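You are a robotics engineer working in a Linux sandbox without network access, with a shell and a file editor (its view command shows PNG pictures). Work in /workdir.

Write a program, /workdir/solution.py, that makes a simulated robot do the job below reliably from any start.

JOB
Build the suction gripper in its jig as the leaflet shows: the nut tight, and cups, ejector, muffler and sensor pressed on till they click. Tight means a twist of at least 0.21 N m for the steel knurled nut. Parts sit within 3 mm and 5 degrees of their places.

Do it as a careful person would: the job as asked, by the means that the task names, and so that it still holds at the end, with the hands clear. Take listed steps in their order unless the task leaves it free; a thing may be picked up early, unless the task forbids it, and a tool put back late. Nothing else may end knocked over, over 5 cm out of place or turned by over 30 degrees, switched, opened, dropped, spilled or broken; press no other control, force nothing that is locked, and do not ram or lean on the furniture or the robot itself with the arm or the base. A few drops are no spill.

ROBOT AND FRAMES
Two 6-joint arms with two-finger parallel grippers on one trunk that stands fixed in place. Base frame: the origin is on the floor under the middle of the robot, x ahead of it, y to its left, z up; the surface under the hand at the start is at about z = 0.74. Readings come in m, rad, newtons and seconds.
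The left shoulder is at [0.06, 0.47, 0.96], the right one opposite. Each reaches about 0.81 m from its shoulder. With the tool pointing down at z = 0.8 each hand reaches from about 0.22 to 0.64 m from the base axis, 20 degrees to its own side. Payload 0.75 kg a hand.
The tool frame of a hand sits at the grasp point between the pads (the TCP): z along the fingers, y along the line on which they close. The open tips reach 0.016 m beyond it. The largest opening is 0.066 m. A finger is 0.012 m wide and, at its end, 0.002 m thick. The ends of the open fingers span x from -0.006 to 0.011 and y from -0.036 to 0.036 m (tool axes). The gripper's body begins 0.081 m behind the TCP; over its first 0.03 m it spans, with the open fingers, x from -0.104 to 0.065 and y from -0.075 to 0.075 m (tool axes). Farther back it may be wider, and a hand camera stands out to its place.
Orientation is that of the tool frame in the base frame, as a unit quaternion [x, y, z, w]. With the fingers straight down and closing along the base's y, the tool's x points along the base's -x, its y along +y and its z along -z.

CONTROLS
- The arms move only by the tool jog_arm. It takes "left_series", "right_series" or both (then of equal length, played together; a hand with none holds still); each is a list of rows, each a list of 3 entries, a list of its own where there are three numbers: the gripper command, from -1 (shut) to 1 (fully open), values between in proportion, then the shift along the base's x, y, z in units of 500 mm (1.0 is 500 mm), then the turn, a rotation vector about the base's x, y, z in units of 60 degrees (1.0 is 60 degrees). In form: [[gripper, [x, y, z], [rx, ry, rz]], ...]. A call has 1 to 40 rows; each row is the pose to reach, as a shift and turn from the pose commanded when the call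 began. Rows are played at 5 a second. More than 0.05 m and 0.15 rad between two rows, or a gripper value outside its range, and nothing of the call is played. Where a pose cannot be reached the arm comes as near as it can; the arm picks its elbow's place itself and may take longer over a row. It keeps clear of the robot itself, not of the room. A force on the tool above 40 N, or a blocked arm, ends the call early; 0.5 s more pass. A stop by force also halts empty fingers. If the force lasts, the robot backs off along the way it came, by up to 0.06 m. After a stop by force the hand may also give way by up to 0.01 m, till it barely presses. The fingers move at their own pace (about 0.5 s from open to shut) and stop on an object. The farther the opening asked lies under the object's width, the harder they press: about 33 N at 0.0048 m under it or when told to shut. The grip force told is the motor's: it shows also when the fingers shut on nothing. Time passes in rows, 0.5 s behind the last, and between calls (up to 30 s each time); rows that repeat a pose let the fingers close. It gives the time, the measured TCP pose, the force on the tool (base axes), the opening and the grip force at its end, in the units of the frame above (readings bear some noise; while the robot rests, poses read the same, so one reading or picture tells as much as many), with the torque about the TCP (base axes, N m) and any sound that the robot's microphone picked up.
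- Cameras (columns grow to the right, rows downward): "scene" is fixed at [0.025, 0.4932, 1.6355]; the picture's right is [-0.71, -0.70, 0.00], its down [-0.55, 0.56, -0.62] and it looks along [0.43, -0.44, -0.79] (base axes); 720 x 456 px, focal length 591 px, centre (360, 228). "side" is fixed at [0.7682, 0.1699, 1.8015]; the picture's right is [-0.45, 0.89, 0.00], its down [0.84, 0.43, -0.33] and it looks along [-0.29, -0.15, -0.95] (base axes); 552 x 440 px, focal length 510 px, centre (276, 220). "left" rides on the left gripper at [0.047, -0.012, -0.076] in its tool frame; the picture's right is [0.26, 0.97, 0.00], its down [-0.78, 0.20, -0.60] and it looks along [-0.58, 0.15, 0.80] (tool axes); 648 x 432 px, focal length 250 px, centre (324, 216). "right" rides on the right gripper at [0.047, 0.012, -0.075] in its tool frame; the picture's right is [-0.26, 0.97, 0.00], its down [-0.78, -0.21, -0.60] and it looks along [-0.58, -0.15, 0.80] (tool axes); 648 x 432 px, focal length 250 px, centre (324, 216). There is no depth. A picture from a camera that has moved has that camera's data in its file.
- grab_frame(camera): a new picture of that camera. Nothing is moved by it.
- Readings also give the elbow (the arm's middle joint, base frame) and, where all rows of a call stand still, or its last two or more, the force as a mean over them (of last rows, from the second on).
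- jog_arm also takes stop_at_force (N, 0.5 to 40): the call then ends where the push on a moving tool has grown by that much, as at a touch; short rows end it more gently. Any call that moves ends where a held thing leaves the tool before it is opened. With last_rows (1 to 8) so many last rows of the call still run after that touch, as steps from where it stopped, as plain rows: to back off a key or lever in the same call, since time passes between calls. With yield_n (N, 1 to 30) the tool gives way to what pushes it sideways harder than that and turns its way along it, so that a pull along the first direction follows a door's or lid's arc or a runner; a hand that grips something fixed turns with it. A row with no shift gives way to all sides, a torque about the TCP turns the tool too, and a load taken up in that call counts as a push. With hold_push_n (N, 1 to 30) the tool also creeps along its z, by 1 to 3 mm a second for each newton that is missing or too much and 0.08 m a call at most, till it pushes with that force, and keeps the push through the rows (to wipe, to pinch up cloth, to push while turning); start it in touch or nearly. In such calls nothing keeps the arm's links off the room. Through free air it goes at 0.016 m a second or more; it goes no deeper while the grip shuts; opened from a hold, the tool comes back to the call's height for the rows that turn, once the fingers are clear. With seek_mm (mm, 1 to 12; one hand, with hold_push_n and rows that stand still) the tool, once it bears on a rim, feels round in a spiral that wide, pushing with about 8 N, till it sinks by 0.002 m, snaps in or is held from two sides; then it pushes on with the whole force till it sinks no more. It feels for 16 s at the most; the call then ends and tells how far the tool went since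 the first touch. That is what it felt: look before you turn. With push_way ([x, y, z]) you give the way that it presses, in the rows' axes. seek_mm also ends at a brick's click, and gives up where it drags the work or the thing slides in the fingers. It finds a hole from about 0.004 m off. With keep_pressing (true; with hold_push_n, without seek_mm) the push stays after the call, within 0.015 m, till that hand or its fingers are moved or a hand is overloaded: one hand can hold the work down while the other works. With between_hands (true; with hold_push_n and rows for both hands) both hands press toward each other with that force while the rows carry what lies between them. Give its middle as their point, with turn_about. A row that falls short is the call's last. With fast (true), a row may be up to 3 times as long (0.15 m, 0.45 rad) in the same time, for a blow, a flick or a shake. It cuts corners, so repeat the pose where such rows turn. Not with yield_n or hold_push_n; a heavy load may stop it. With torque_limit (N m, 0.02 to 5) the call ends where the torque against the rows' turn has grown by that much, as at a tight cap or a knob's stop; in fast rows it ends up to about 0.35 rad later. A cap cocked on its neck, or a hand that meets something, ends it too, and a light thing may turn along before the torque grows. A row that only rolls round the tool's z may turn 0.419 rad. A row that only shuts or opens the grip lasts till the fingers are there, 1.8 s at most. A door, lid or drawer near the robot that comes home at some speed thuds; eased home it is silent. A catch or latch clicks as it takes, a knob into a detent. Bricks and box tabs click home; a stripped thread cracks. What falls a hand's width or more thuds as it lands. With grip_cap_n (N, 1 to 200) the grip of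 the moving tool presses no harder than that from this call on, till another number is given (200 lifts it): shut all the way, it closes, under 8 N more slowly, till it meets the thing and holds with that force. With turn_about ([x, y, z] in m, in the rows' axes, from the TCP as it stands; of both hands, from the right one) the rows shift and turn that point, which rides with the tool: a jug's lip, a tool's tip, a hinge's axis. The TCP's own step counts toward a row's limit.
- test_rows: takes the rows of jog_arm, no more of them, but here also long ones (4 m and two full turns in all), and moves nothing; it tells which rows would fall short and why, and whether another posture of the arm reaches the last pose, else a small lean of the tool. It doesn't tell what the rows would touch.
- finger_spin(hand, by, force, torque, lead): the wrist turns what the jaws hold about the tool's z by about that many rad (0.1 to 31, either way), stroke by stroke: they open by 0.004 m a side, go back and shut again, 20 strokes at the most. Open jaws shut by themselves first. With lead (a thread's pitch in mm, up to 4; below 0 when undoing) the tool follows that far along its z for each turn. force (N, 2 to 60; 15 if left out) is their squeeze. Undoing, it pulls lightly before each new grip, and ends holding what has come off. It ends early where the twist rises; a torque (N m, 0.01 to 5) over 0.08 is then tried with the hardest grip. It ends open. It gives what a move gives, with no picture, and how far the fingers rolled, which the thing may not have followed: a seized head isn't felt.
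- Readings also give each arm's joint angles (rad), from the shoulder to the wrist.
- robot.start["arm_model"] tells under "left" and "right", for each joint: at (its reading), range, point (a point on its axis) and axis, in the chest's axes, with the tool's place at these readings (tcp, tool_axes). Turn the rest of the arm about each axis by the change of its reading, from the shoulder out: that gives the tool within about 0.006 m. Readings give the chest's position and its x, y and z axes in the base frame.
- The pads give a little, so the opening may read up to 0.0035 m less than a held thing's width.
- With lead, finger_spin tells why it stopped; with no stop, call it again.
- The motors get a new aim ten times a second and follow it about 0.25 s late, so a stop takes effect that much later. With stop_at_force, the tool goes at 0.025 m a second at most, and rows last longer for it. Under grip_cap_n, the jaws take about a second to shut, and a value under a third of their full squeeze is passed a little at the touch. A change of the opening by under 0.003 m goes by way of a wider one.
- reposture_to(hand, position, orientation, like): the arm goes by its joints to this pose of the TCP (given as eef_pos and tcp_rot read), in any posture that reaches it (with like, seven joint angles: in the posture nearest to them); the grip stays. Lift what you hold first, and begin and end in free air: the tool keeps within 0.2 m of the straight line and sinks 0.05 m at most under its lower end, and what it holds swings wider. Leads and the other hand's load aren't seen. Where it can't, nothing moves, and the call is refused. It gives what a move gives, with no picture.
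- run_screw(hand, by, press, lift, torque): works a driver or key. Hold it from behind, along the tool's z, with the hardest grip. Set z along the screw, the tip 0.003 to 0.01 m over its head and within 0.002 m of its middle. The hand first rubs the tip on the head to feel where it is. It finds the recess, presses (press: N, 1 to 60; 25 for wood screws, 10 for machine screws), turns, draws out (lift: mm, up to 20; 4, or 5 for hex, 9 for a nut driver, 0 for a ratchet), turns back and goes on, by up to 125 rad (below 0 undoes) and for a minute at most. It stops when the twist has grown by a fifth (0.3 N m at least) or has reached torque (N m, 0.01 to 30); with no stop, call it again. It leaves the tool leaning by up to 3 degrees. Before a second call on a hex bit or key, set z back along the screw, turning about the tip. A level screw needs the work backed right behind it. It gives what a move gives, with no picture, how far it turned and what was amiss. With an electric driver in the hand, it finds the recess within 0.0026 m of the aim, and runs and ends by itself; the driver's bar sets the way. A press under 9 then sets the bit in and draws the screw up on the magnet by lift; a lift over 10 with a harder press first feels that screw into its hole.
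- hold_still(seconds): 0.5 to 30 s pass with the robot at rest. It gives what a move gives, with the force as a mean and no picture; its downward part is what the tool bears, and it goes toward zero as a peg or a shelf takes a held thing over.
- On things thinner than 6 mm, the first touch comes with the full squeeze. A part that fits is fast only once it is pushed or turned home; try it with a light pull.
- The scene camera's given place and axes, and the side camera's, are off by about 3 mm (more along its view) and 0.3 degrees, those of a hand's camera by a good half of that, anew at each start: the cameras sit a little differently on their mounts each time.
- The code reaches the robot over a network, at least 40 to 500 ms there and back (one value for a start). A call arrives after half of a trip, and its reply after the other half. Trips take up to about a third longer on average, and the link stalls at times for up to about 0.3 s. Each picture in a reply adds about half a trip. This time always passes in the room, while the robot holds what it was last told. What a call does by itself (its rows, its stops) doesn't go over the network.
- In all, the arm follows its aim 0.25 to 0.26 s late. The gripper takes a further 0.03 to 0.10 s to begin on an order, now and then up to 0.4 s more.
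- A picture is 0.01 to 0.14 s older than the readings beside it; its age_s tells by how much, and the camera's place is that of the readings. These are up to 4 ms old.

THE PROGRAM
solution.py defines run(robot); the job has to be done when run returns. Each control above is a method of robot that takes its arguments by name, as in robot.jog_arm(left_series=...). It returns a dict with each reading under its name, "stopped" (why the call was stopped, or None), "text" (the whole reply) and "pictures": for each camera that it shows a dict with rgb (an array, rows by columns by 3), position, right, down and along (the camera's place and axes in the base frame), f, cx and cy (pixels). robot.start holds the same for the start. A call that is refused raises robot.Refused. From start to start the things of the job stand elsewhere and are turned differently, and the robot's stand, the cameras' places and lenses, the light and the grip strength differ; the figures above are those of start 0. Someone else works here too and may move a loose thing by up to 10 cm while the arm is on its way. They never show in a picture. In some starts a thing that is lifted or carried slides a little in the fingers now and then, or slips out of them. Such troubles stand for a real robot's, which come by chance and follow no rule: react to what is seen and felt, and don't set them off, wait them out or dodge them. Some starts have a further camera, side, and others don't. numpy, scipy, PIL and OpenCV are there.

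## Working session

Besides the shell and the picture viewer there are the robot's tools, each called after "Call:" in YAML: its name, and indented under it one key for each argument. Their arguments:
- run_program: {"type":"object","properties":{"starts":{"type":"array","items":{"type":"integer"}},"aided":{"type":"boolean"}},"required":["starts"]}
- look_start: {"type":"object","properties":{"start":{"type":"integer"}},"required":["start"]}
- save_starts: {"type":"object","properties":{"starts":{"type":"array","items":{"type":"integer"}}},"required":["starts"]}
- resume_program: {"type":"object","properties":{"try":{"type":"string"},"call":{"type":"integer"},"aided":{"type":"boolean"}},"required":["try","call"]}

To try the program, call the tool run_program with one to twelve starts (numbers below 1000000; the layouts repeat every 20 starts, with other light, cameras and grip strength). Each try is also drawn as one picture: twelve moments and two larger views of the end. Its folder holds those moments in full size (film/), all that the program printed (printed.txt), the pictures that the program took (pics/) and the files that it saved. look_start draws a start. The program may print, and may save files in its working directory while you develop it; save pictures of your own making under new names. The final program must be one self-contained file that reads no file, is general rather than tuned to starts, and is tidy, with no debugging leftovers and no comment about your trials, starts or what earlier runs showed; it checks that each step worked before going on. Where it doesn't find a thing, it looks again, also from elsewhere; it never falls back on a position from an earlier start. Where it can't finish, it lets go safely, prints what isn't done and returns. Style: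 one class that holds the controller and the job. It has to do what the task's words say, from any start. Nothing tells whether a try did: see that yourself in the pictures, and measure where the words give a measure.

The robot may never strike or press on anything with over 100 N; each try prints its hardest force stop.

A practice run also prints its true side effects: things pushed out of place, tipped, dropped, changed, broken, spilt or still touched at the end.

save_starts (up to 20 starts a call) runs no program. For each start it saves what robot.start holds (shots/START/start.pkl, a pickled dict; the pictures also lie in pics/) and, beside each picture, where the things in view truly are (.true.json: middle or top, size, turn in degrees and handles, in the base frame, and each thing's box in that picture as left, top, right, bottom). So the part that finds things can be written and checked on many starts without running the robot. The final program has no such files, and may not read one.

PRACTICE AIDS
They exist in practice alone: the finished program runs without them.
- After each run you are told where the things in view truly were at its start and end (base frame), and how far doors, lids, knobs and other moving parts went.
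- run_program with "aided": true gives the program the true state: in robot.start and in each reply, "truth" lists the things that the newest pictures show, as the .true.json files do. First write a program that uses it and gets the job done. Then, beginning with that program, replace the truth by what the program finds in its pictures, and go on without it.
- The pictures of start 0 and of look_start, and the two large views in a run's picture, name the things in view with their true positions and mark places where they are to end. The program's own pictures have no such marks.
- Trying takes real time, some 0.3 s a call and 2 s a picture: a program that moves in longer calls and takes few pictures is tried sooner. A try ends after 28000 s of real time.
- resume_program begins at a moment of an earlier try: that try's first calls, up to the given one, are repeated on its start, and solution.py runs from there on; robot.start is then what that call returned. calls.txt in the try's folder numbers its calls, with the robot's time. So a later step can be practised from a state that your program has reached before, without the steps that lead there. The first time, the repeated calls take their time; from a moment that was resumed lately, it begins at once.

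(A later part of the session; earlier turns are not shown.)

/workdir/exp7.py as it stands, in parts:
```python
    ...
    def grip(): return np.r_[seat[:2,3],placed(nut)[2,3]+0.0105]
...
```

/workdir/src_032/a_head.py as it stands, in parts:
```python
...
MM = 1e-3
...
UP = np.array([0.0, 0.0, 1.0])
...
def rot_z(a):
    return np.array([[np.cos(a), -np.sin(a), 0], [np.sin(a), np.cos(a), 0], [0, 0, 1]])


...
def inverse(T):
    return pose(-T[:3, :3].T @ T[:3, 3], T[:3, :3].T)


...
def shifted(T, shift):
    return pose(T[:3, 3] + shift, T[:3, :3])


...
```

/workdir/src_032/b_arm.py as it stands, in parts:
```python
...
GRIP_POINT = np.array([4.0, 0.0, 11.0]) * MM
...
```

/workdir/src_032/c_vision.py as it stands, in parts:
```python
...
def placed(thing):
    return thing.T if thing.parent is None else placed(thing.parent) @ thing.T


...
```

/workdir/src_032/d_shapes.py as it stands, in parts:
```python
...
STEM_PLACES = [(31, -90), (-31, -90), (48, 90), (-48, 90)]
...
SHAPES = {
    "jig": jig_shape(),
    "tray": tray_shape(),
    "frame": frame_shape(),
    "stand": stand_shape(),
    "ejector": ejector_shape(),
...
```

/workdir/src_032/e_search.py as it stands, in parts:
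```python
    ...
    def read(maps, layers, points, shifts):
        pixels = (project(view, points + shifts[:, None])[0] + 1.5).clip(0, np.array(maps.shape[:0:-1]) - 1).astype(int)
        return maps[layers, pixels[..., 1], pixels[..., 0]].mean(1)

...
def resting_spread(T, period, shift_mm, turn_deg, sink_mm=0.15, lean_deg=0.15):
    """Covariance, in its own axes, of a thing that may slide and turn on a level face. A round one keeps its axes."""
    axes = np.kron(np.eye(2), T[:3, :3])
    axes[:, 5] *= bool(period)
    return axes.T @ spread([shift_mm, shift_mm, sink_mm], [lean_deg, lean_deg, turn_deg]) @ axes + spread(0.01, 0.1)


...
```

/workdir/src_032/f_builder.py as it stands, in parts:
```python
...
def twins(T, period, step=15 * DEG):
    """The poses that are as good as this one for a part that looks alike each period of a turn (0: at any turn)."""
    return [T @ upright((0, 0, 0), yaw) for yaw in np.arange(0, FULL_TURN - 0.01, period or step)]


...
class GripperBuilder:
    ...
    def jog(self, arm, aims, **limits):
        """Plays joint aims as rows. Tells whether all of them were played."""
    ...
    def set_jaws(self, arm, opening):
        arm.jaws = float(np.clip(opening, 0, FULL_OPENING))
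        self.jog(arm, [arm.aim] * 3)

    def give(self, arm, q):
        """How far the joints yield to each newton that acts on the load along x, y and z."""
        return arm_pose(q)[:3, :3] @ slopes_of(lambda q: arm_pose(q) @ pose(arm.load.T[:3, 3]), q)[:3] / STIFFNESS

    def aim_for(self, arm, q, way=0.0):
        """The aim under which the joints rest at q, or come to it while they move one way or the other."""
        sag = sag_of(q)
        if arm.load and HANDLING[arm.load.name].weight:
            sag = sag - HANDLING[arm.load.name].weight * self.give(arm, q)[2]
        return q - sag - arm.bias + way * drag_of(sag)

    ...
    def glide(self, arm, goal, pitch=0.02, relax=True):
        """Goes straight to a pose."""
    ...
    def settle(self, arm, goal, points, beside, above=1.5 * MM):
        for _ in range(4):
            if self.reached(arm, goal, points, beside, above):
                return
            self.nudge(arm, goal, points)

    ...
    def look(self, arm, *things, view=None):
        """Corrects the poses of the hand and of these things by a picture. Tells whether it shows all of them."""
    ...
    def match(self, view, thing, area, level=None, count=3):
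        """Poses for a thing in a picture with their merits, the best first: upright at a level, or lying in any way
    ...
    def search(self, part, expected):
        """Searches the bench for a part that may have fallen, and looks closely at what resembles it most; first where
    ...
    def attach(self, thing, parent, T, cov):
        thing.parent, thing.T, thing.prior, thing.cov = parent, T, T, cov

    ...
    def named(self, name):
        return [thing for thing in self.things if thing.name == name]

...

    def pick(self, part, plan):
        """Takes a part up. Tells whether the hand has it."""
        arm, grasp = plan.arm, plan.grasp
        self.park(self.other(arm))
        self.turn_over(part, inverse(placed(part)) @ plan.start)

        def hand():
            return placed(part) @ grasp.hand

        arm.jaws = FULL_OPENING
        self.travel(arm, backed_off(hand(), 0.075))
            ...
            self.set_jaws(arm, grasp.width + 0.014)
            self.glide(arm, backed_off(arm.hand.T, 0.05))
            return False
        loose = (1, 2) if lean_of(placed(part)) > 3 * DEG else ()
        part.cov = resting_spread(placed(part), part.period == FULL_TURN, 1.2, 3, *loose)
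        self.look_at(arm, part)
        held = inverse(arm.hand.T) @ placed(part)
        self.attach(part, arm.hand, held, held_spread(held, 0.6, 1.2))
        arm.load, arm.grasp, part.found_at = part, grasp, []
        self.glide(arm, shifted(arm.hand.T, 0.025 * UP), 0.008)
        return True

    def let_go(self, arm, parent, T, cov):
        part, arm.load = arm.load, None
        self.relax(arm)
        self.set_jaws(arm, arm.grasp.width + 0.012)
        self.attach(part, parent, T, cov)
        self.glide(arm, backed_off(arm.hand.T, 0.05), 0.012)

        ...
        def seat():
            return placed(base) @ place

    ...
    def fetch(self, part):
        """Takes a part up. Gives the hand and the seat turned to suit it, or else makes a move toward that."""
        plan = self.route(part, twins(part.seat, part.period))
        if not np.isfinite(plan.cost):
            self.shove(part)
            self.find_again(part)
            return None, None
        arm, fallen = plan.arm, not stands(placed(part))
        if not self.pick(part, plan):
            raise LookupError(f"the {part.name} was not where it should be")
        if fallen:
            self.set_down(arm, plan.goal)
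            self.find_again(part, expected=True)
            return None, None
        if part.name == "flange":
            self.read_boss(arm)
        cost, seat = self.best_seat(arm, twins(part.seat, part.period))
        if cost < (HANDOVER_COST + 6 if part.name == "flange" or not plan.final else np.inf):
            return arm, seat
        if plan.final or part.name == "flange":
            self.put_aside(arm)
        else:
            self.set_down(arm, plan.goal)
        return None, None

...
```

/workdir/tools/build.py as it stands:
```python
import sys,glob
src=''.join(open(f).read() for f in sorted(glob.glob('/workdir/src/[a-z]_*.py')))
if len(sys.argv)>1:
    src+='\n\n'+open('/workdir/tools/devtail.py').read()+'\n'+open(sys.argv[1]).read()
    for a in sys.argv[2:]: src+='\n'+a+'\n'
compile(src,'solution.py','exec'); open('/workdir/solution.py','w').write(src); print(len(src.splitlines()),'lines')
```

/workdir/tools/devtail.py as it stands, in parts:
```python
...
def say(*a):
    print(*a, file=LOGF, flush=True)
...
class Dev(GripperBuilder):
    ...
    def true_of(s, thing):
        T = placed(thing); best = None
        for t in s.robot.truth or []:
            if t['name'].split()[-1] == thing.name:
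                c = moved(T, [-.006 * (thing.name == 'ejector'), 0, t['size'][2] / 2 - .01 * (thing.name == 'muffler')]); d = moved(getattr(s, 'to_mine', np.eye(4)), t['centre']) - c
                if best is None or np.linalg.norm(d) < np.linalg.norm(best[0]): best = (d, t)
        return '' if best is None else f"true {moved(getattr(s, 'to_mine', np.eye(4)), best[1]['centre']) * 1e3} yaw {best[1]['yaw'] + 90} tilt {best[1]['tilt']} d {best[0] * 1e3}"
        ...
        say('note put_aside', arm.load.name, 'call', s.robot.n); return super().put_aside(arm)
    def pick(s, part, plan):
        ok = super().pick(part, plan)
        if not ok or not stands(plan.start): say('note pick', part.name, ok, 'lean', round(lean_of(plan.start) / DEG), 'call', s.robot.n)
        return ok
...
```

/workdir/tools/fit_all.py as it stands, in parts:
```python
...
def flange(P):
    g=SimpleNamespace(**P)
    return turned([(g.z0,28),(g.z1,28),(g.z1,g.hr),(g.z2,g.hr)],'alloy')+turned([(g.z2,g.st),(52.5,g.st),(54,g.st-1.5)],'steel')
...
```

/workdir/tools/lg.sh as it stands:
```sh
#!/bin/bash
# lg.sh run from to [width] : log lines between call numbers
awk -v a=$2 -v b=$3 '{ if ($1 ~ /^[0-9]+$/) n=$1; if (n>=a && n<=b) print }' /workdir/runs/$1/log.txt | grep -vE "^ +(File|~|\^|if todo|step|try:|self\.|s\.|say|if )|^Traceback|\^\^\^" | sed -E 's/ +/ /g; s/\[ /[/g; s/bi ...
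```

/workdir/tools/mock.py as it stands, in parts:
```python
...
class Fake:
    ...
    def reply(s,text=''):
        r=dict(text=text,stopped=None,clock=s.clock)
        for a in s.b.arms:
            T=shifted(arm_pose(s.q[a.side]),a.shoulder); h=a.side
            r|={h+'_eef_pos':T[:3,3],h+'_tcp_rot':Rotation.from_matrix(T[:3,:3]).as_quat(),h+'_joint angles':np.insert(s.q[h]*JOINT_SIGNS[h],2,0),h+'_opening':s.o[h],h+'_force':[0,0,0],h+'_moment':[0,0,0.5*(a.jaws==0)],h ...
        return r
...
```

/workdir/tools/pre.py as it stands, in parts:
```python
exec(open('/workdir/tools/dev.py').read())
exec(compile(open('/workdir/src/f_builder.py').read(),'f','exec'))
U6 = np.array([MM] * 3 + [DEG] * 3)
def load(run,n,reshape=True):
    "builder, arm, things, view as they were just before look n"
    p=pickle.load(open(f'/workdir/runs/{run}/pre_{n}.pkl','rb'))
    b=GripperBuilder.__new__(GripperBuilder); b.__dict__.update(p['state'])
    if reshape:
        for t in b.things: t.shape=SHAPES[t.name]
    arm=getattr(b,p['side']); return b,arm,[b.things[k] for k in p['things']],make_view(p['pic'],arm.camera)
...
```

```bash
cd /workdir && bash tools/lg.sh 032_start110 604 616 190; echo; bash tools/lg.sh 031_start109 623 633 190; echo;  bash tools/lg.sh 029_start10 772 780 190; echo; bash tools/lg.sh 031_start19 651 660 190
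```

```text
604 look left anch hand [0.5 0.95 1.46 -0.09 0.34 0.04] sup 0.76
 ejector ok [0.83] v1.0 moved [-0.27 -0.06 -0.01 -0. -0.01 -0.16] at [537.3 88.89 792.05] true [531.75 88.23 805.] yaw -1.0 tilt 0 d [0.42 -0.02 0.45]
 muffler ok [0.87] v1.0 moved [0.03 -0.02 -0.04 -0.05 0.07 -0.] at [536.8 94.57 854.13] 
605 glide left by [5.19 -4.1 -32.08] miss [-1.35 -0.94 -1.18] qerr [-3. 2. -1. 3. 3. -3.] F [-5.4, 4.0, -3.4]
606 look left anch hand [-0.24 -0.37 0.05 0.03 0.1 -0.01] sup 0.77
 ejector ok [0.82] v0.9 moved [-0.12 -0.17 -0.01 0. -0. -0.19] at [537.46 88.8 792.05] true [531.75 88.23 805.] yaw -1.0 tilt 0 d [0.26 0.07 0.45]
 muffler ok [0.86] v1.0 moved [-0.02 -0.01 -0.08 -0.06 0.21 -0.] at [540.35 89.56 820.6] 
607 nudge [-2.14 -0.59 -1.45] -> [-0.52 -1.59 -0.05] want [-0. -0. -1. 6. -6. -5.] got [-0. -0. -2. 1. -5. -1.]
608 nudge [-0.52 -1.59 -0.05] -> [0.37 -0.02 -0.3] want [0. 0. 0. 10. -0. -9.] got [0. 0. 0. 10. -0. -13.]
609 bear muffler 2.4 [-0.7 0.2 16.7] -> [-0.6 0.4 10.8 0.4 0.4 -0.] F [0.5, -0.3, 6.8] 
 # 610 jog_arm None ['heard: pop']
610 bear muffler 5.0 sway [-0.8 0.3 10.8] -> [-7. 0.3 1.1 0.1 1.6 -0.1] F [0.5, -0.7, 4.9] CLICK
611 look left anch hand [-0.27 0.02 -0.26 0. 0.1 0.15] sup 0.75
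 ejector ok [0.68] v0.8 moved [-0.69 0.22 -0.03 -0.03 -0. 0.34] at [536.85 89.12 792.03] true [530.75 88.11 805.] yaw 1.0 tilt 2 d [-0.14 -0.32 0.47]
 muffler ok [0.89] v1.0 moved [7.26 0.19 0.92 0.27 -12.79 -0.06] at [543.71 89.39 806.78] 
note insert muffler left True tries 1 end [1. 0.3 1.7] lean 11.0 call 611
 # 612 jog_arm None ['heard: snap']
613 jaws 27.0 -> 26.3 force 0.1
614 glide left by [-8.43 6.6 48.84] miss [-0.99 1.3 -0.78] qerr [-1. -5. 11. 7. -7. -5.] F [-7.8, 7.5, -3.5]
615 look left anch hand [0.08 0.38 0.29 0.02 -0.12 -0.04] sup 0.77
 muffler ok [0.91] v1.0 moved [0.03 0.03 1.46 0.06 0.13 0.] at [542.86 89.79 806.49] 
note release muffler True ('seen', 0.91, array([0. , 0. , 1.5, 0.1, 0.1, 0.]))
=== checkpoint 10 616 clock 1543.8 cpu 283 wall 2793
route left sleeve 7.4 relay tilt [22.14 22.] heading [-22.4 -60.] to [380. -0. 740.1] cpu 1.2

623 look left anch hand [-0.8 -0.41 -0.21 -0.09 0.17 0.03] sup 0.79
 ejector ok [0.81] v0.9 moved [-0.23 -0.03 -0.01 -0. -0.01 -0.19] at [535.22 80.24 792.11] true [529.42 80.14 805.] yaw 0.0 tilt 0 d [0.2 -0.11 0.39]
 muffler ok [0.87] v1.0 moved [-0.06 0.06 0.09 0.09 -0.19 0.] at [534.92 87.09 851.37] 
624 glide left by [5.46 -5.9 -29.26] miss [0.79 -0.63 2.15] qerr [-1. -1. -5. 4. 3. 0.] F [3.5, -2.9, -0.9]
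625 look left anch hand [0.13 -0.07 0.24 -0.02 0.05 0.03] sup 0.79
 ejector ok [0.78] v1.0 moved [-0.17 -0.11 -0.01 0. -0.01 -0.21] at [535.29 80.15 792.11] true [529.42 80.14 805.] yaw 0.0 tilt 0 d [0.14 -0.03 0.39]
 muffler ok [0.87] v1.0 moved [-0.18 -0.04 0.06 -0.02 0.23 0.] at [540.65 80.89 823.96] 
626 bear muffler 2.4 [-0.9 0.1 18.8] -> [-0.8 0.2 10.9 -0.1 0.4 0.5] F [3.3, -3.3, 5.5] 
 # 627 jog_arm None ['heard: pop']
627 bear muffler 5.0 sway [-0.9 0.2 10.9] -> [-6.9 -1. 2.6 -0.1 1.8 0.6] F [-5.4, 4.3, 3.7] CLICK
628 look left anch hand [-0.6 0.55 0.24 0.2 0.2 0.11] sup 0.72
 ejector ok [0.64] v0.9 moved [-0.92 0.08 -0.02 -0.02 -0.04 0.18] at [534.54 80.34 792.11] true [527.42 80.15 805.] yaw 1.0 tilt 2 d [-1.11 -0.17 0.4]
 muffler ok [0.9] v0.9 moved [5.71 -0.07 0.63 -0.03 -10.03 -0.09] at [540.3 80.57 807.83] 
note insert muffler left True tries 1 end [-0.3 0. 2.7] lean 7.9 call 628
 # 629 jog_arm None ['heard: snap']
630 jaws 27.0 -> 27.4 force 0.0
631 glide left by [-8.8 8.47 48.49] miss [1.09 -0.08 -1.28] qerr [0. 5. -3. 3. -1. -7.] F [5.7, -3.4, -2.1]
632 look left anch hand [0.3 0.08 0.1 -0.03 -0.23 -0.02] sup 0.71
 muffler ok [0.89] v1.0 moved [0.04 0.31 1.52 -0.01 -0.26 -0.] at [540.77 80.52 806.64] 
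note release muffler True ('seen', 0.89, array([0. , 0.3, 1.5, -0. , -0.3, -0.]))
=== checkpoint 10 633 clock 1415.8 cpu 206 wall 2349
route left sleeve 7.0 relay tilt [17.49 18.] heading [-30.08 -60.] to [380. -0. 740.] cpu 1.0

772 nudge [1.64 0.69 3.17] -> [-1.04 0.33 0.35] want [0. 4. 0. 6. 6. -3.] got [1. 3. 0. 9. 8. -2.]
773 bear cup 2.4 [-1.6 1. 17.3] -> [-0.4 -0.6 9.7 0.2 0.1 -0.] F [-0.9, 1.0, 5.2] 
 # 774 jog_arm None ['heard: snap']
774 bear cup 5.0 sway [-0.4 -0.6 9.7] -> [-4.6 0.8 1.7 0.2 1.1 0.1] F [0.3, 0.0, 5.5] CLICK
775 look right anch hand [0.18 0.4 0.05 0.06 -0.06 0.07] sup 0.81
 cup ok [0.77] v1.0 moved [1.56 -0.01 0.13 -0.11 -3.49 0.03] at [521.18 -60.28 813.23] true [501. -62. 829.] yaw -45.0 tilt 3 d [-19.77 -1.19 -0.21]
note insert cup right True tries 1 end [-3. 0.9 1.2] lean 2.4 call 775
 # 777 jog_arm None ['heard: pop']
777 jaws 42.0 -> 42.2 force 0.0
778 glide right by [-7.17 -8.12 48.81] miss [0.83 -1.16 -4.01] qerr [-2. 8. -1. -2. 1. -1.] F [4.0, 3.5, -1.4]
779 look right anch hand [0.2 -0.04 -0.06 0.04 -0.13 0.05] sup 0.82
 cup ok [0.88] v1.0 moved [0.13 0.22 1.12 -0.12 -0.17 -0.] at [523.74 -58.34 813.12] true [504. -60. 828.] yaw -45.0 tilt 0 d [-19.69 -1.64 -1.12]
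note release cup True ('seen', 0.88, array([0.1, 0.2, 1.1, -0.1, -0.2, -0.]))
=== checkpoint 16 780 clock 1713.1 cpu 149 wall 2281
route left cup 2.0 final tilt [25.79 26.] heading [-9.53 -25.58] to [588.74 126.96 812.] cpu 0.3

651 nudge [-1.69 0.48 0.23] -> [1.36 -0.2 1.68] want [0. -0. 0. 5. -9. -6.] got [0. -1. 1. 6. -13. -10.]
652 nudge [1.36 -0.2 1.68] -> [-0.09 -0.41 0.95] want [-0. -0. 1. -5. 4. 8.] got [-0. -0. 2. -6. 2. 11.]
653 bear muffler 2.4 [-0.9 -0.4 17.9] -> [-1.3 -0.2 8.2 -0.1 0.3 -0.1] F [-11.7, 9.3, 1.9] 
 # 654 jog_arm None ['heard: snap']
654 bear muffler 4.0 [-1.3 -0.3 8.2] -> [-0.4 0.2 -0.1 -0.1 -0. 0.1] F [9.7, -7.1, 10.8] CLICK
655 look left anch hand [-0.29 -0.44 -0.03 -0.02 0.05 0.1] sup 0.75
 ejector ok [0.75] v0.9 moved [-0.61 0.15 -0.02 0. -0.01 -0.02] at [534.28 80.35 792.05] true [528.51 80.37 804.] yaw -1.0 tilt 0 d [0.24 0.01 -0.55]
 muffler ok [0.89] v0.9 moved [0.19 0.06 -0.07 -0.01 -0.1 0.] at [540.38 80.26 805.05] 
note insert muffler left True tries 1 end [0.1 0. -0.] lean 0.0 call 655
 # 656 jog_arm None ['heard: pop']
657 jaws 27.0 -> 26.4 force 0.0
658 glide left by [-8.24 7.91 48.68] miss [1.23 0.93 -3.79] qerr [1. 7. -1. 4. -4. -6.] F [11.9, -9.3, 0.6]
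659 look left anch hand [0.27 0.31 0.16 0. -0.27 -0.03] sup 0.75
 muffler ok [0.84] v1.0 moved [0.29 0.04 1.09 -0.06 0.02 -0.] at [540.51 80.13 806.15] 
note release muffler True ('seen', 0.84, array([0.3, 0. , 1.1, -0.1, 0. , -0.]))
=== checkpoint 10 660 clock 1689.3 cpu 346 wall 2904
route left sleeve 7.2 relay tilt [13.79 14.] heading [-30.45 -60.] to [380. -0. 740.] cpu 1.2
```

```bash
cd /workdir
grep "=== checkpoint 18" runs/032_start106/log.txt; tail -3 runs/032_start106/calls.txt | cut -c1-150
python3 - <<'E'
s=open('/workdir/src/f_builder.py').read()
s=s.replace('''    def pick(self, part, plan):
        """Takes a part up. Tells whether the hand has it."""
''','''    def grip(self, part, plan):
        """Takes hold of a part. Tells whether the hand has it."""
''')
s=s.replace('''        arm.load, arm.grasp, part.found_at = part, grasp, []
        self.glide(arm, shifted(arm.hand.T, 0.025 * UP), 0.008)
        return True
''','''        arm.load, arm.grasp, part.found_at = part, grasp, []
        return True
''')
s=s.replace('''        if not self.pick(part, plan):
            raise LookupError(f"the {part.name} was not where it should be")
''','''        if not self.grip(part, plan):
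            raise LookupError(f"the {part.name} was not where it should be")
        self.glide(arm, shifted(arm.hand.T, 0.025 * UP), 0.008)
''')
open('/workdir/src/f_builder.py','w').write(s)
s=open('/workdir/tools/devtail.py').read()
s=s.replace("def pick(s, part, plan):\n        ok = super().pick(part, plan)","def grip(s, part, plan):\n        ok = super().grip(part, plan)")
open('/workdir/tools/devtail.py','w').write(s)
E
cat > exp10.py <<'E'
import re
def job(b):
    for t in b.things: t.shape=SHAPES[t.name]
    def heard(): 
        m=re.search(r'heard: ([a-z, ]*)',b.reply['text']); return m.group(1) if m else ''
    def ramp(arm,tag,way,top,until,base=0):
        q0=arm.q.copy(); G=b.give(arm,q0); a0=b.aim_for(arm,q0); P0=placed(arm.load); out=[]; hit=False
        for f in np.arange(1.5,top+0.1,1.5):
            aim=a0+(f*way-base*UP)@G; b.jog(arm,[aim]*2); h=heard()
            d=(placed(arm.load)[:3,3]-P0[:3,3])*1e3
            out.append(f'{f:g}:{d@way:.1f}'+(f'<{h}>' if h else ''))
            if until in h: hit=True; break
        b.jog(arm,np.linspace(arm.aim,a0,4)[1:]); h=heard()
        say('note ramp',arm.load.name,tag,' '.join(out),'back',h,((placed(arm.load)[:3,3]-P0[:3,3])*1e3).round(1)); return hit or until in h
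    def take(part):
        parent,T,cov=part.parent,part.T,part.cov; P=placed(part)
        plan=b.plan(part,P,twins(P,part.period)); b.attach(part,None,P,resting_spread(P,part.period,1,1,1))
        ok=b.grip(part,plan); say('note grip',part.name,ok,plan.arm.side,b.true_of(part)); b.seat=placed(part)
        return plan.arm,(parent,inverse(placed(parent))@placed(part),cov)
    def regrip(arm,part):
        w=arm.grasp.width; b.set_jaws(arm,w+0.012); h=heard(); b.settle(arm,b.seat@inverse(part.T),[GRIP_POINT],1*MM,1*MM); b.set_jaws(arm,0); say('note regrip',h,'/',heard())
    for name,k in TARGETS:
        part=b.named(name)[0] if k is None else min(b.named(name),key=lambda p:np.linalg.norm(p.T[:2,3]/MM-STEM_PLACES[k]))
        arm,home=take(part); H=arm.hand.T; out=rot_z(np.arctan2(-H[0,1],H[1,1]))
        ramp(arm,'down',-UP,15,'never')
        for tag,way in (('out',out[:,0]),('in',-out[:,0]),('side',out[:,1]),('up',UP)):
            popped=ramp(arm,tag,way,12 if tag!='up' else 21,'pop'); b.look(arm,part); say('note   ',b.last,b.true_of(part))
            if tag=='up' and popped: b.glide(arm,b.seat@inverse(part.T),0.003); say('note back',heard())
            regrip(arm,part)
            if popped: ramp(arm,'down',-UP,15,'snap'); b.look(arm,part)
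        b.let_go(arm,*home); b.look(arm,part); say('note released',b.last,b.true_of(part))
    print('done')
TARGETS=[('cup',1),('muffler',None),('cup',3),('sensor',None)]
E
python3 tools/build.py exp10.py "RESUME='/workdir/runs/032_start106/cp_961.pkl'"; ls runs/032_start106/cp_9*
```

```text
=== checkpoint 18 963 clock 1987.0 cpu 299 wall 3641
962 1985.2 s grab_frame
963 1987.0 s hold_still
964 1991.0 s jog_arm
2149 lines
runs/032_start106/cp_917.pkl
runs/032_start106/cp_941.pkl
runs/032_start106/cp_963.pkl
```

```bash
cd /workdir && sed -i 's/    for t in b.things: t.shape=SHAPES\[t.name\]\n    def heard/&/' exp10.py && python3 tools/build.py exp10.py "RESUME='/workdir/runs/032_start106/cp_963.pkl'"
```

```text
2149 lines
```

Call:
resume_program:
  try: "032_start106"
  call: 963
  aided: true

```text
start 106: the program ran to its end; ended at 2186 s after 151 calls; force stops 0; side effects: none; picture: runs/033_start106/film.png
truly, at the start (base frame, m): round tool flange middle [0.38, -0.101, 0.767], turned -61.0 degrees; orange gripper frame middle [0.615, -0.211, 0.761], turned -100.0 degrees; steel cup stem middle [0.592, 0.43, 0.779], turned -80.0 degrees; red spring sleeve middle [0.533, 0.42, 0.758], turned -80.0 degrees; steel cup stem middle [0.601, 0.376, 0.779], turned -80.0 degrees; red spring sleeve middle [0.542, 0.366, 0.758], turned -80.0 degrees; steel cup stem middle [0.611, 0.322, 0.779], turned -80.0 degrees; red spring sleeve middle [0.552, 0.312, 0.758], turned -80.0 degrees; steel cup stem middle [0.62, 0.268, 0.779], turned -80.0 degrees; red spring sleeve middle [0.561, 0.258, 0.758], turned -80.0 degrees; blue suction cup middle [0.474, 0.41, 0.764], turned -80.0 degrees; blue suction cup middle [0.483, 0.356, 0.764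], turned -80.0 degrees; blue suction cup middle [0.492, 0.302, 0.764], turned -80.0 degrees; blue suction cup middle [0.502, 0.248, 0.764], turned -80.0 degrees; steel knurled nut middle [0.478, -0.178, 0.747], turned -104.0 degrees; black vacuum ejector middle [0.473, -0.259, 0.752], turned -104.0 degrees
truly, at the end (base frame, m): round tool flange middle [0.535, 0.03, 0.777], turned 0.0 degrees; orange gripper frame middle [0.535, 0.031, 0.791], turned -90.0 degrees; steel cup stem middle [0.487, 0.12, 0.793], turned -124.0 degrees; red spring sleeve middle [0.487, 0.121, 0.802], turned -115.0 degrees; steel cup stem middle [0.583, 0.12, 0.793], turned -109.0 degrees; red spring sleeve middle [0.583, 0.12, 0.802], turned -106.0 degrees; steel cup stem middle [0.504, -0.06, 0.793], turned -125.0 degrees; red spring sleeve middle [0.504, -0.059, 0.802], turned -136.0 degrees; steel cup stem middle [0.566, -0.06, 0.793], turned -137.0 degrees; red spring sleeve middle [0.566, -0.06, 0.802], turned -102.0 degrees; blue suction cup middle [0.487, 0.12, 0.828], turned -120.0 degrees; blue suction cup middle [0.583, 0.12, 0.828], turned -89.0 degrees; blue suction cup middle [0.504, -0.06, 0.828], turned -135.0 degrees; blue suction cup middle [0.566, -0.06, 0.828], turned -135.0 degrees; steel knurled nut middle [0.535, 0.03, 0.799], turned 161.0 degrees; black vacuum ejector middle [0.532, 0.062, 0.808], turned -87.0 degrees
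           ~~~~~~~~~~~^^^^^^^^^^^^^^^^
  File "solution.py", line 1066, in jog
    raise LookupError(f"the {part.name} slipped out of the fingers")
LookupError: the muffler slipped out of the fingers

calls 1114
```

```bash
cd /workdir; grep -E "^note" runs/033_start106/log.txt | sed -E 's/ +/ /g; s/array//' | cut -c1-200; grep -E "#" runs/033_start106/log.txt | cut -c1-150
```

```text
note grip cup True right true [503.16 -62.02 829. ] yaw -45.0 tilt 0 d [ 1.08 0.48 -0.94]
note ramp cup down 1.5:-0.2 3:0.9<snap> 4.5:1.0 6:1.0 7.5:1.0 9:1.1 10.5:1.1 12:1.1 13.5:1.2 15:1.1 back [-2.3 -1.4 -0.4]
note ramp cup out 1.5:0.1 3:1.3 4.5:2.9 6:5.7 7.5:8.2 9:12.6 10.5:13.3 12:14.6 back [5.1 5.4 6.9]
note ('NOT SEEN', 0.08, ([0., 0., 0., 0., 0., 0.])) true [500.15 -63. 829. ] yaw -45.0 tilt 3 d [-4.21 -3.95 -7.32]
note regrip / 
note ramp cup in 1.5:0.1 3:0.7 4.5:2.2 6:3.9 7.5:4.7 9:6.0 10.5:7.3 12:9.3 back [-2.3 -1.1 2.1]
note ('seen', 0.8, ([ 3.1, -0.2, -1.3, -0. , -1.8, 0. ])) true [502.16 -61.01 831. ] yaw -45.0 tilt 1 d [ 0.64 1.6 -0.18]
note regrip / 
note ramp cup side 1.5:1.1 3:4.4 4.5:5.8 6:6.4 7.5:6.8 9:7.2 10.5:7.4 12:5.1 back [-2.9 2.6 0.5]
note ('seen', 0.75, ([ 0.4, -1.4, -2.2, -2.6, 0.6, -0. ])) true [501.18 -58.01 829. ] yaw -45.0 tilt 3 d [ 0.77 1.49 -0.2 ]
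note regrip pop / 
note ramp cup up 1.5:0.4 3:1.1<snap> 4.5:1.4 6:2.0 7.5:2.5 9:4.0 10.5:5.4<pop> back [2.2 2.8 3.2]
note ('seen', 0.81, ([-2.1, 0.7, -1.4, 0.7, 5.7, 0.3])) true [503.17 -59.02 831. ] yaw -44.0 tilt 6 d [ 0.47 1.25 -0.16]
note back snap
note regrip / 
note ramp cup down 1.5:0.1 3:0.2 4.5:-0.1 6:-0.1 7.5:0.2 9:0.1 10.5:0.2 12:0.3 13.5:0.6 15:1.0 back [-2.2 -1.6 0.4]
note released ('seen', 0.84, ([-0.6, 0.2, -0. , -0. , -0. , -0. ])) true [503.16 -61.02 828. ] yaw -45.0 tilt 0 d [ 1.66 1.81 -1.89]
note grip muffler True left 
note ramp muffler down 1.5:0.3 3:0.5 4.5:0.7 6:1.0 7.5:1.3 9:1.6 10.5:1.7 12:1.6 13.5:1.6 15:1.4 back [-0.7 2.7 -0.4]
note ramp muffler out 1.5:0.4 3:1.7 4.5:3.1 6:5.6 7.5:7.9 9:13.7 10.5:17.5 12:19.1 back [ 3.4 -8.5 9.1]
note ('seen', 0.68, ([-1.6, -0.3, -1.9, -0.2, 0.6, 0. ])) 
note regrip / 
note ramp muffler in 1.5:0.9 3:1.5 4.5:2.7 6:5.3 7.5:7.1 9:10.3 10.5:12.7 12:13.9 back [-1.5 2.6 -0.6]
note ('seen', 0.53, ([ 9.2, 0. , 10. , 0.4, -19. , 0.1])) 
   # 975 jog_arm None ['heard: snap']
   # 1021 jog_arm stopped in row 2 (right hand): the arm was blocked; the commanded pose is now the measured one ['stopped in row 2 (right hand): the 
   # 1024 jog_arm None ['heard: pop']
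   # 1030 jog_arm None ['heard: snap']
   # 1035 jog_arm None ['heard: pop']
   # 1038 jog_arm None ['heard: snap']
```

```bash
cd /workdir && python3 - <<'E'
import glob,re
rows=[]
for f in sorted(glob.glob('runs/02[5-9]*/log.txt')+glob.glob('runs/03[12]*/log.txt')):
    L=open(f).read().split('\n'); idx=[i for i,l in enumerate(L) if re.match(r'\d+ bear muffler [1-9]',l)]
    if not idx: continue
    s=''; pop=False
    for i in range(idx[0],min(len(L),idx[-1]+14)):
        l=re.sub(r'\s+',' ',L[i])
        if 'heard' in l: h=re.search(r'heard: ([a-z, ]*)',l).group(1); s+=f' <{h}>'; pop|='pop' in h
        m=re.match(r'\d+ bear muffler (\S+) (sway)? ?\[(.*?)\] -> \[(.*?)\] F \[(.*?)\]',l)
        if m: s+=f" {m.group(1)}{'s' if m.group(2) else ''}:({' '.join(m.group(4).split()[:3])})"; F=m.group(5)
        m=re.match(r" muffler ok .* moved \[(.*?)\]",l)
        if m: v=m.group(1).split(); s+=f' L[{v[0]} {v[2]} {v[4]}]'
    side=[l for l in L if l.startswith('route') and 'muffler' in l][-1]; side=re.sub(r'\s+',' ',side)
    rows.append((pop,f.split('/')[1].replace('start','')+' '+side[6]+re.search(r'tilt \[ ?\S+ (\d+)',side).group(1)+s+' F '+F))
for p,r in sorted(rows): print('POP' if p else '   ',r[:190])
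E
```

```text
    025_12 l29 2.4:(-0.2 0.4 10.2) L[0.03 0. -0.3] 2.4:(-0.4 0.5 10.2) L[-0.05 0.03 -0.01] 2.4:(-0.3 0.3 10.2) L[-0.09 0.06 0.02] 2.4:(-0.4 -0.3 10.3) L[-0.03 -0.02 0.06] 2.4:(0. 0.3 10.3) L[-0.
    029_10 l25 2.4:(-0.5 0.7 7.8) <snap> 4.0:(0. 0.9 -0.) L[-0.08 0.03 0.13] L[-0.27 1. -0.38] F -3.7, 3.2, 9.0
    029_11 l25 2.4:(-1.2 -0.4 4.4) <snap> 4.0:(-0.3 0.1 -0.1) L[0.17 -0.08 -0.11] L[0.03 0.59 -0.42] F 2.1, -0.1, 10.0
    029_4 l29 2.4:(-0.7 -0. 6.5) <snap> 4.0:(-0.5 -0.2 0.2) L[0.15 -0.01 -0.06] L[0.33 0.19 -0.45] F 3.5, -3.4, 9.2
    029_6 l29 2.4:(-0.8 0.7 7.9) <snap> 4.0:(-0.2 0.6 -0.3) L[0.06 0.03 0.01] L[0.08 0.44 -0.63] F 12.6, -9.9, 11.9
    029_8 l25 2.4:(-0.9 -0.2 6.9) <snap> 4.0:(-0.1 0.2 -0.3) L[0.07 -0.04 0.04] L[-0.31 1.07 -0.73] F 1.7, -1.6, 8.7
    029_9 l29 2.4:(-0.6 0.3 8.9) <snap> 4.0:(-0.2 0.1 0.) L[-0.02 0.1 0.01] L[0.03 0.68 -0.68] F 3.8, -2.1, 8.5
    031_100 l29 2.4:(-1.2 -0.1 7.5) <snap> 4.0:(-0.2 0.1 0.2) L[0.19 -0. -0.06] L[-0.03 0.46 -0.3] F 7.8, -6.2, 11.9
    031_101 l29 2.4:(-0.7 0. 8.9) <snap> 4.0:(-0.3 0.4 0.2) L[0.11 0.02 -0.02] L[0.07 0.24 0.08] F 4.5, -4.7, 6.7
    031_102 l25 2.4:(-0.1 -0.2 10.3) <snap> 4.0:(0. 0. -0.4) L[-0.02 0.04 0.11] L[0.12 0.34 -0.36] F -4.2, 3.2, 9.0
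    031_112 l29 2.4:(-1. -0.2 7.6) <snap> 4.0:(-0.8 0.2 -0.) L[0.1 0.01 -0.06] L[-0.16 0.6 -0.39] F 9.4, -7.2, 9.7
    032_100 l29 2.4:(-0.6 -0.4 6.9) <snap> 4.0:(-0. -0.1 0.) L[-0.01 0.07 -0.] L[-0.09 0.61 -0.32] F 1.4, -1.8, 9.5
    032_103 l29 2.4:(-0.9 0. 7.6) <snap> 4.0:(-0.8 -0.2 -0.1) L[-0.03 0.1 0.02] L[-0.08 0.6 -0.4] F -7.4, 5.0, 4.5
    032_104 l29 2.4:(-0.6 -0.1 7.8) <snap> 4.0:(-0.7 -0.1 -0.) L[0.06 -0.02 0.09] L[-0.24 0.78 -0.32] F -3.1, 3.2, 7.1
    032_105 l25 2.4:(-1.7 -0.1 4.6) <snap> 4.0:(-1.4 0.1 -0.3) L[0.24 -0.12 -0.12] L[0.01 0.6 -0.47] F -2.0, 2.9, 8.0
    032_111 l25 2.4:(-0.5 0.3 7.6) <snap> 4.0:(-0. 0.5 -0.3) L[0.14 -0.07 -0.06] L[-0.15 0.7 -0.21] F 4.4, -3.7, 7.1
    032_117 l29 2.4:(-1.2 0.5 7.8) <snap> 4.0:(-1. 0.7 0.) L[0.05 0. 0.08] L[-0.13 0.72 -0.29] F 6.1, -3.3, 7.7
    032_118 l37 2.4:(-1.5 0.3 8.9) <snap> 4.0:(-1.7 -0. 1.2) L[0.11 -0.01 -0.07] L[0.07 0.19 -0.36] F 7.4, -5.3, 6.4
POP 025_7 l25 2.4:(0.1 -0.3 9.) <pop> 5.0s:(-3.6 1. 3.) L[1.74 -1.15 -6.56] 4.0:(-0.9 0.8 0.1) 5:(-0.9 1.2 -0.2) 8:(-0.9 1.7 -0.5) 11:(-0.9 1.8 -0.8) 14:(-1.1 1.7 -0.9) 17:(-1.4 1.8 -1.) 20:(-2.
POP 031_107 l25 2.4:(-0.6 -0.6 8.9) <snap, pop> 4.0:(-0.9 -0.5 0.6) L[0.19 -0.14 -0.02] L[0.11 0.32 -0.2] F 8.0, -5.4, 7.7
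POP 031_109 l29 2.4:(-0.8 0.2 10.9) <pop> 5.0s:(-6.9 -1. 2.6) L[5.71 0.63 -10.03] <snap> L[0.04 1.52 -0.26] F -5.4, 4.3, 3.7
POP 031_113 l33 2.4:(-1.1 0. 8.6) <snap, pop> 4.0:(-1.3 0. -0.3) L[0.55 -0.04 -0.5] L[0.42 0.09 -0.12] F 1.9, -2.8, 7.2
POP 031_114 l29 2.4:(-0.3 -0. 10.) <snap, pop> 4.0:(-1.2 -0.8 0.3) L[0.08 0.04 -0.05] L[0.18 0.3 -0.39] F -5.8, 3.2, 5.8
POP 031_116 l29 2.4:(-0.7 -0. 11.) 1.2:(-1.3 0. 5.3) <snap, pop> 4.0:(-1.8 -0.1 0.) L[0.19 -0.03 -0.13] L[-0.02 0.66 -0.72] F 0.2, -0.4, 6.4
POP 031_19 l25 2.4:(-1.3 -0.2 8.2) <snap> 4.0:(-0.4 0.2 -0.1) L[0.19 -0.07 -0.1] <pop> L[0.29 1.09 0.02] F 9.7, -7.1, 10.8
POP 032_106 l37 2.4:(-1.2 0.5 8.) <snap, pop> 4.0:(-1.8 0.4 -0.) L[0.2 0.01 -0.14] L[-0.42 0.46 0.38] F 4.8, -3.3, 7.6
POP 032_108 l25 2.4:(-1.5 -0.3 6.9) <snap, pop> 4.0:(-1.1 0.1 -0.5) L[0.18 -0.01 -0.15] L[0.09 0.29 -0.11] F 11.6, -9.5, 9.3
POP 032_110 l25 2.4:(-0.6 0.4 10.8) <pop> 5.0s:(-7. 0.3 1.1) L[7.26 0.92 -12.79] <snap> L[0.03 1.46 0.13] F 0.5, -0.7, 4.9
```

```bash
cd /workdir && bash tools/lg.sh 033_start106 1019 1042 170 | grep -v "^note"; tail -4 runs/033_start106/calls.txt; ls runs/033_start106/film | head -20
```

```text
1023 look right anch hand [-0.65 -0.07 -0.24 -0.02 0.02 -0.07] sup 0.78
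 cup ok [0.75] v1.0 moved [0.4 -1.39 -2.22 -2.62 0.61 -0.01] at [500.8 -60.14 813.22] true [501.18 -58.01 829.] yaw -45.0 tilt 3 d [0.77 1.49 -0.2]
 # 1024 jog_arm None ['heard: pop']
1024 jaws 42.0 -> 42.5 force 0.0
1025 nudge [-1.12 4.26 0.23] -> [-1.63 2.7 -0.12] want [-21. 0. -0. 66. 10. -41.] got [-17. 0. -0. 66. 9. -42.]
1026 nudge [-1.63 2.7 -0.12] -> [-0.91 1.19 -0.06] want [-6. 0. -1. 9. 4. -9.] got [-6. 0. -2. 11. 6. -13.]
1027 nudge [-0.91 1.19 -0.06] -> [0.08 0.79 0.25] want [0. -0. -0. -9. -1. 11.] got [0. -0. -0. -7. -2. 10.]
1028 jaws 0.0 -> 29.4 force 19.3
 # 1030 jog_arm None ['heard: snap']
 # 1035 jog_arm None ['heard: pop']
1037 look right anch hand [0.8 0.05 0.3 0.07 -0.1 0.08] sup 0.76
 cup ok [0.81] v1.0 moved [-2.08 0.66 -1.45 0.71 5.72 0.28] at [501.41 -61.31 815.25] true [503.17 -59.02 831.] yaw -44.0 tilt 6 d [0.47 1.25 -0.16]
 # 1038 jog_arm None ['heard: snap']
1038 glide right by [-2.61 -3.79 -1.71] miss [0.69 0.92 -1.86] qerr [1. 5. -1. -5. -8. 5.] F [2.1, 0.6, -1.1]
1039 jaws 42.0 -> 42.0 force 0.0
1040 nudge [0.76 0.72 -1.95] -> [-0.75 0.75 -2.08] want [0. -3. -0. 2. 8. -0.] got [1. -1. -1. 5. 7. -0.]
1041 nudge [-0.75 0.75 -2.08] -> [-0.03 -0.17 -1.62] want [-0. -2. -0. -9. 0. 4.] got [-0. -1. -0. -9. 1. 3.]
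1042 nudge [-0.03 -0.17 -1.62] -> [0.06 0.53 -1.1] want [0. -2. -0. 1. -0. -0.] got [0. 0. -1. 4. -1. -7.]
1111 2180.5 s jog_arm
1112 2182.5 s jog_arm
1113 2184.5 s jog_arm
1114 2185.9 s jog_arm
00_0s.png
01_40s.png
02_138s.png
03_229s.png
04_361s.png
05_508s.png
06_784s.png
07_1078s.png
08_1334s.png
09_1560s.png
10_1922s.png
11_2186s.png
```

```bash
cd /workdir; ls; wc -l src/*
```

```text
exp1.py
exp10.py
exp2.py
exp3.py
exp4.py
exp5.py
exp6.py
exp7.py
exp8.py
exp9.py
pics
runs
shots
solution.py
src
src_029
src_031
src_032
start0
tools
v
    90 src/a_head.py
   121 src/b_arm.py
   346 src/c_vision.py
   169 src/d_shapes.py
   177 src/e_search.py
  1064 src/f_builder.py
  1967 total
```

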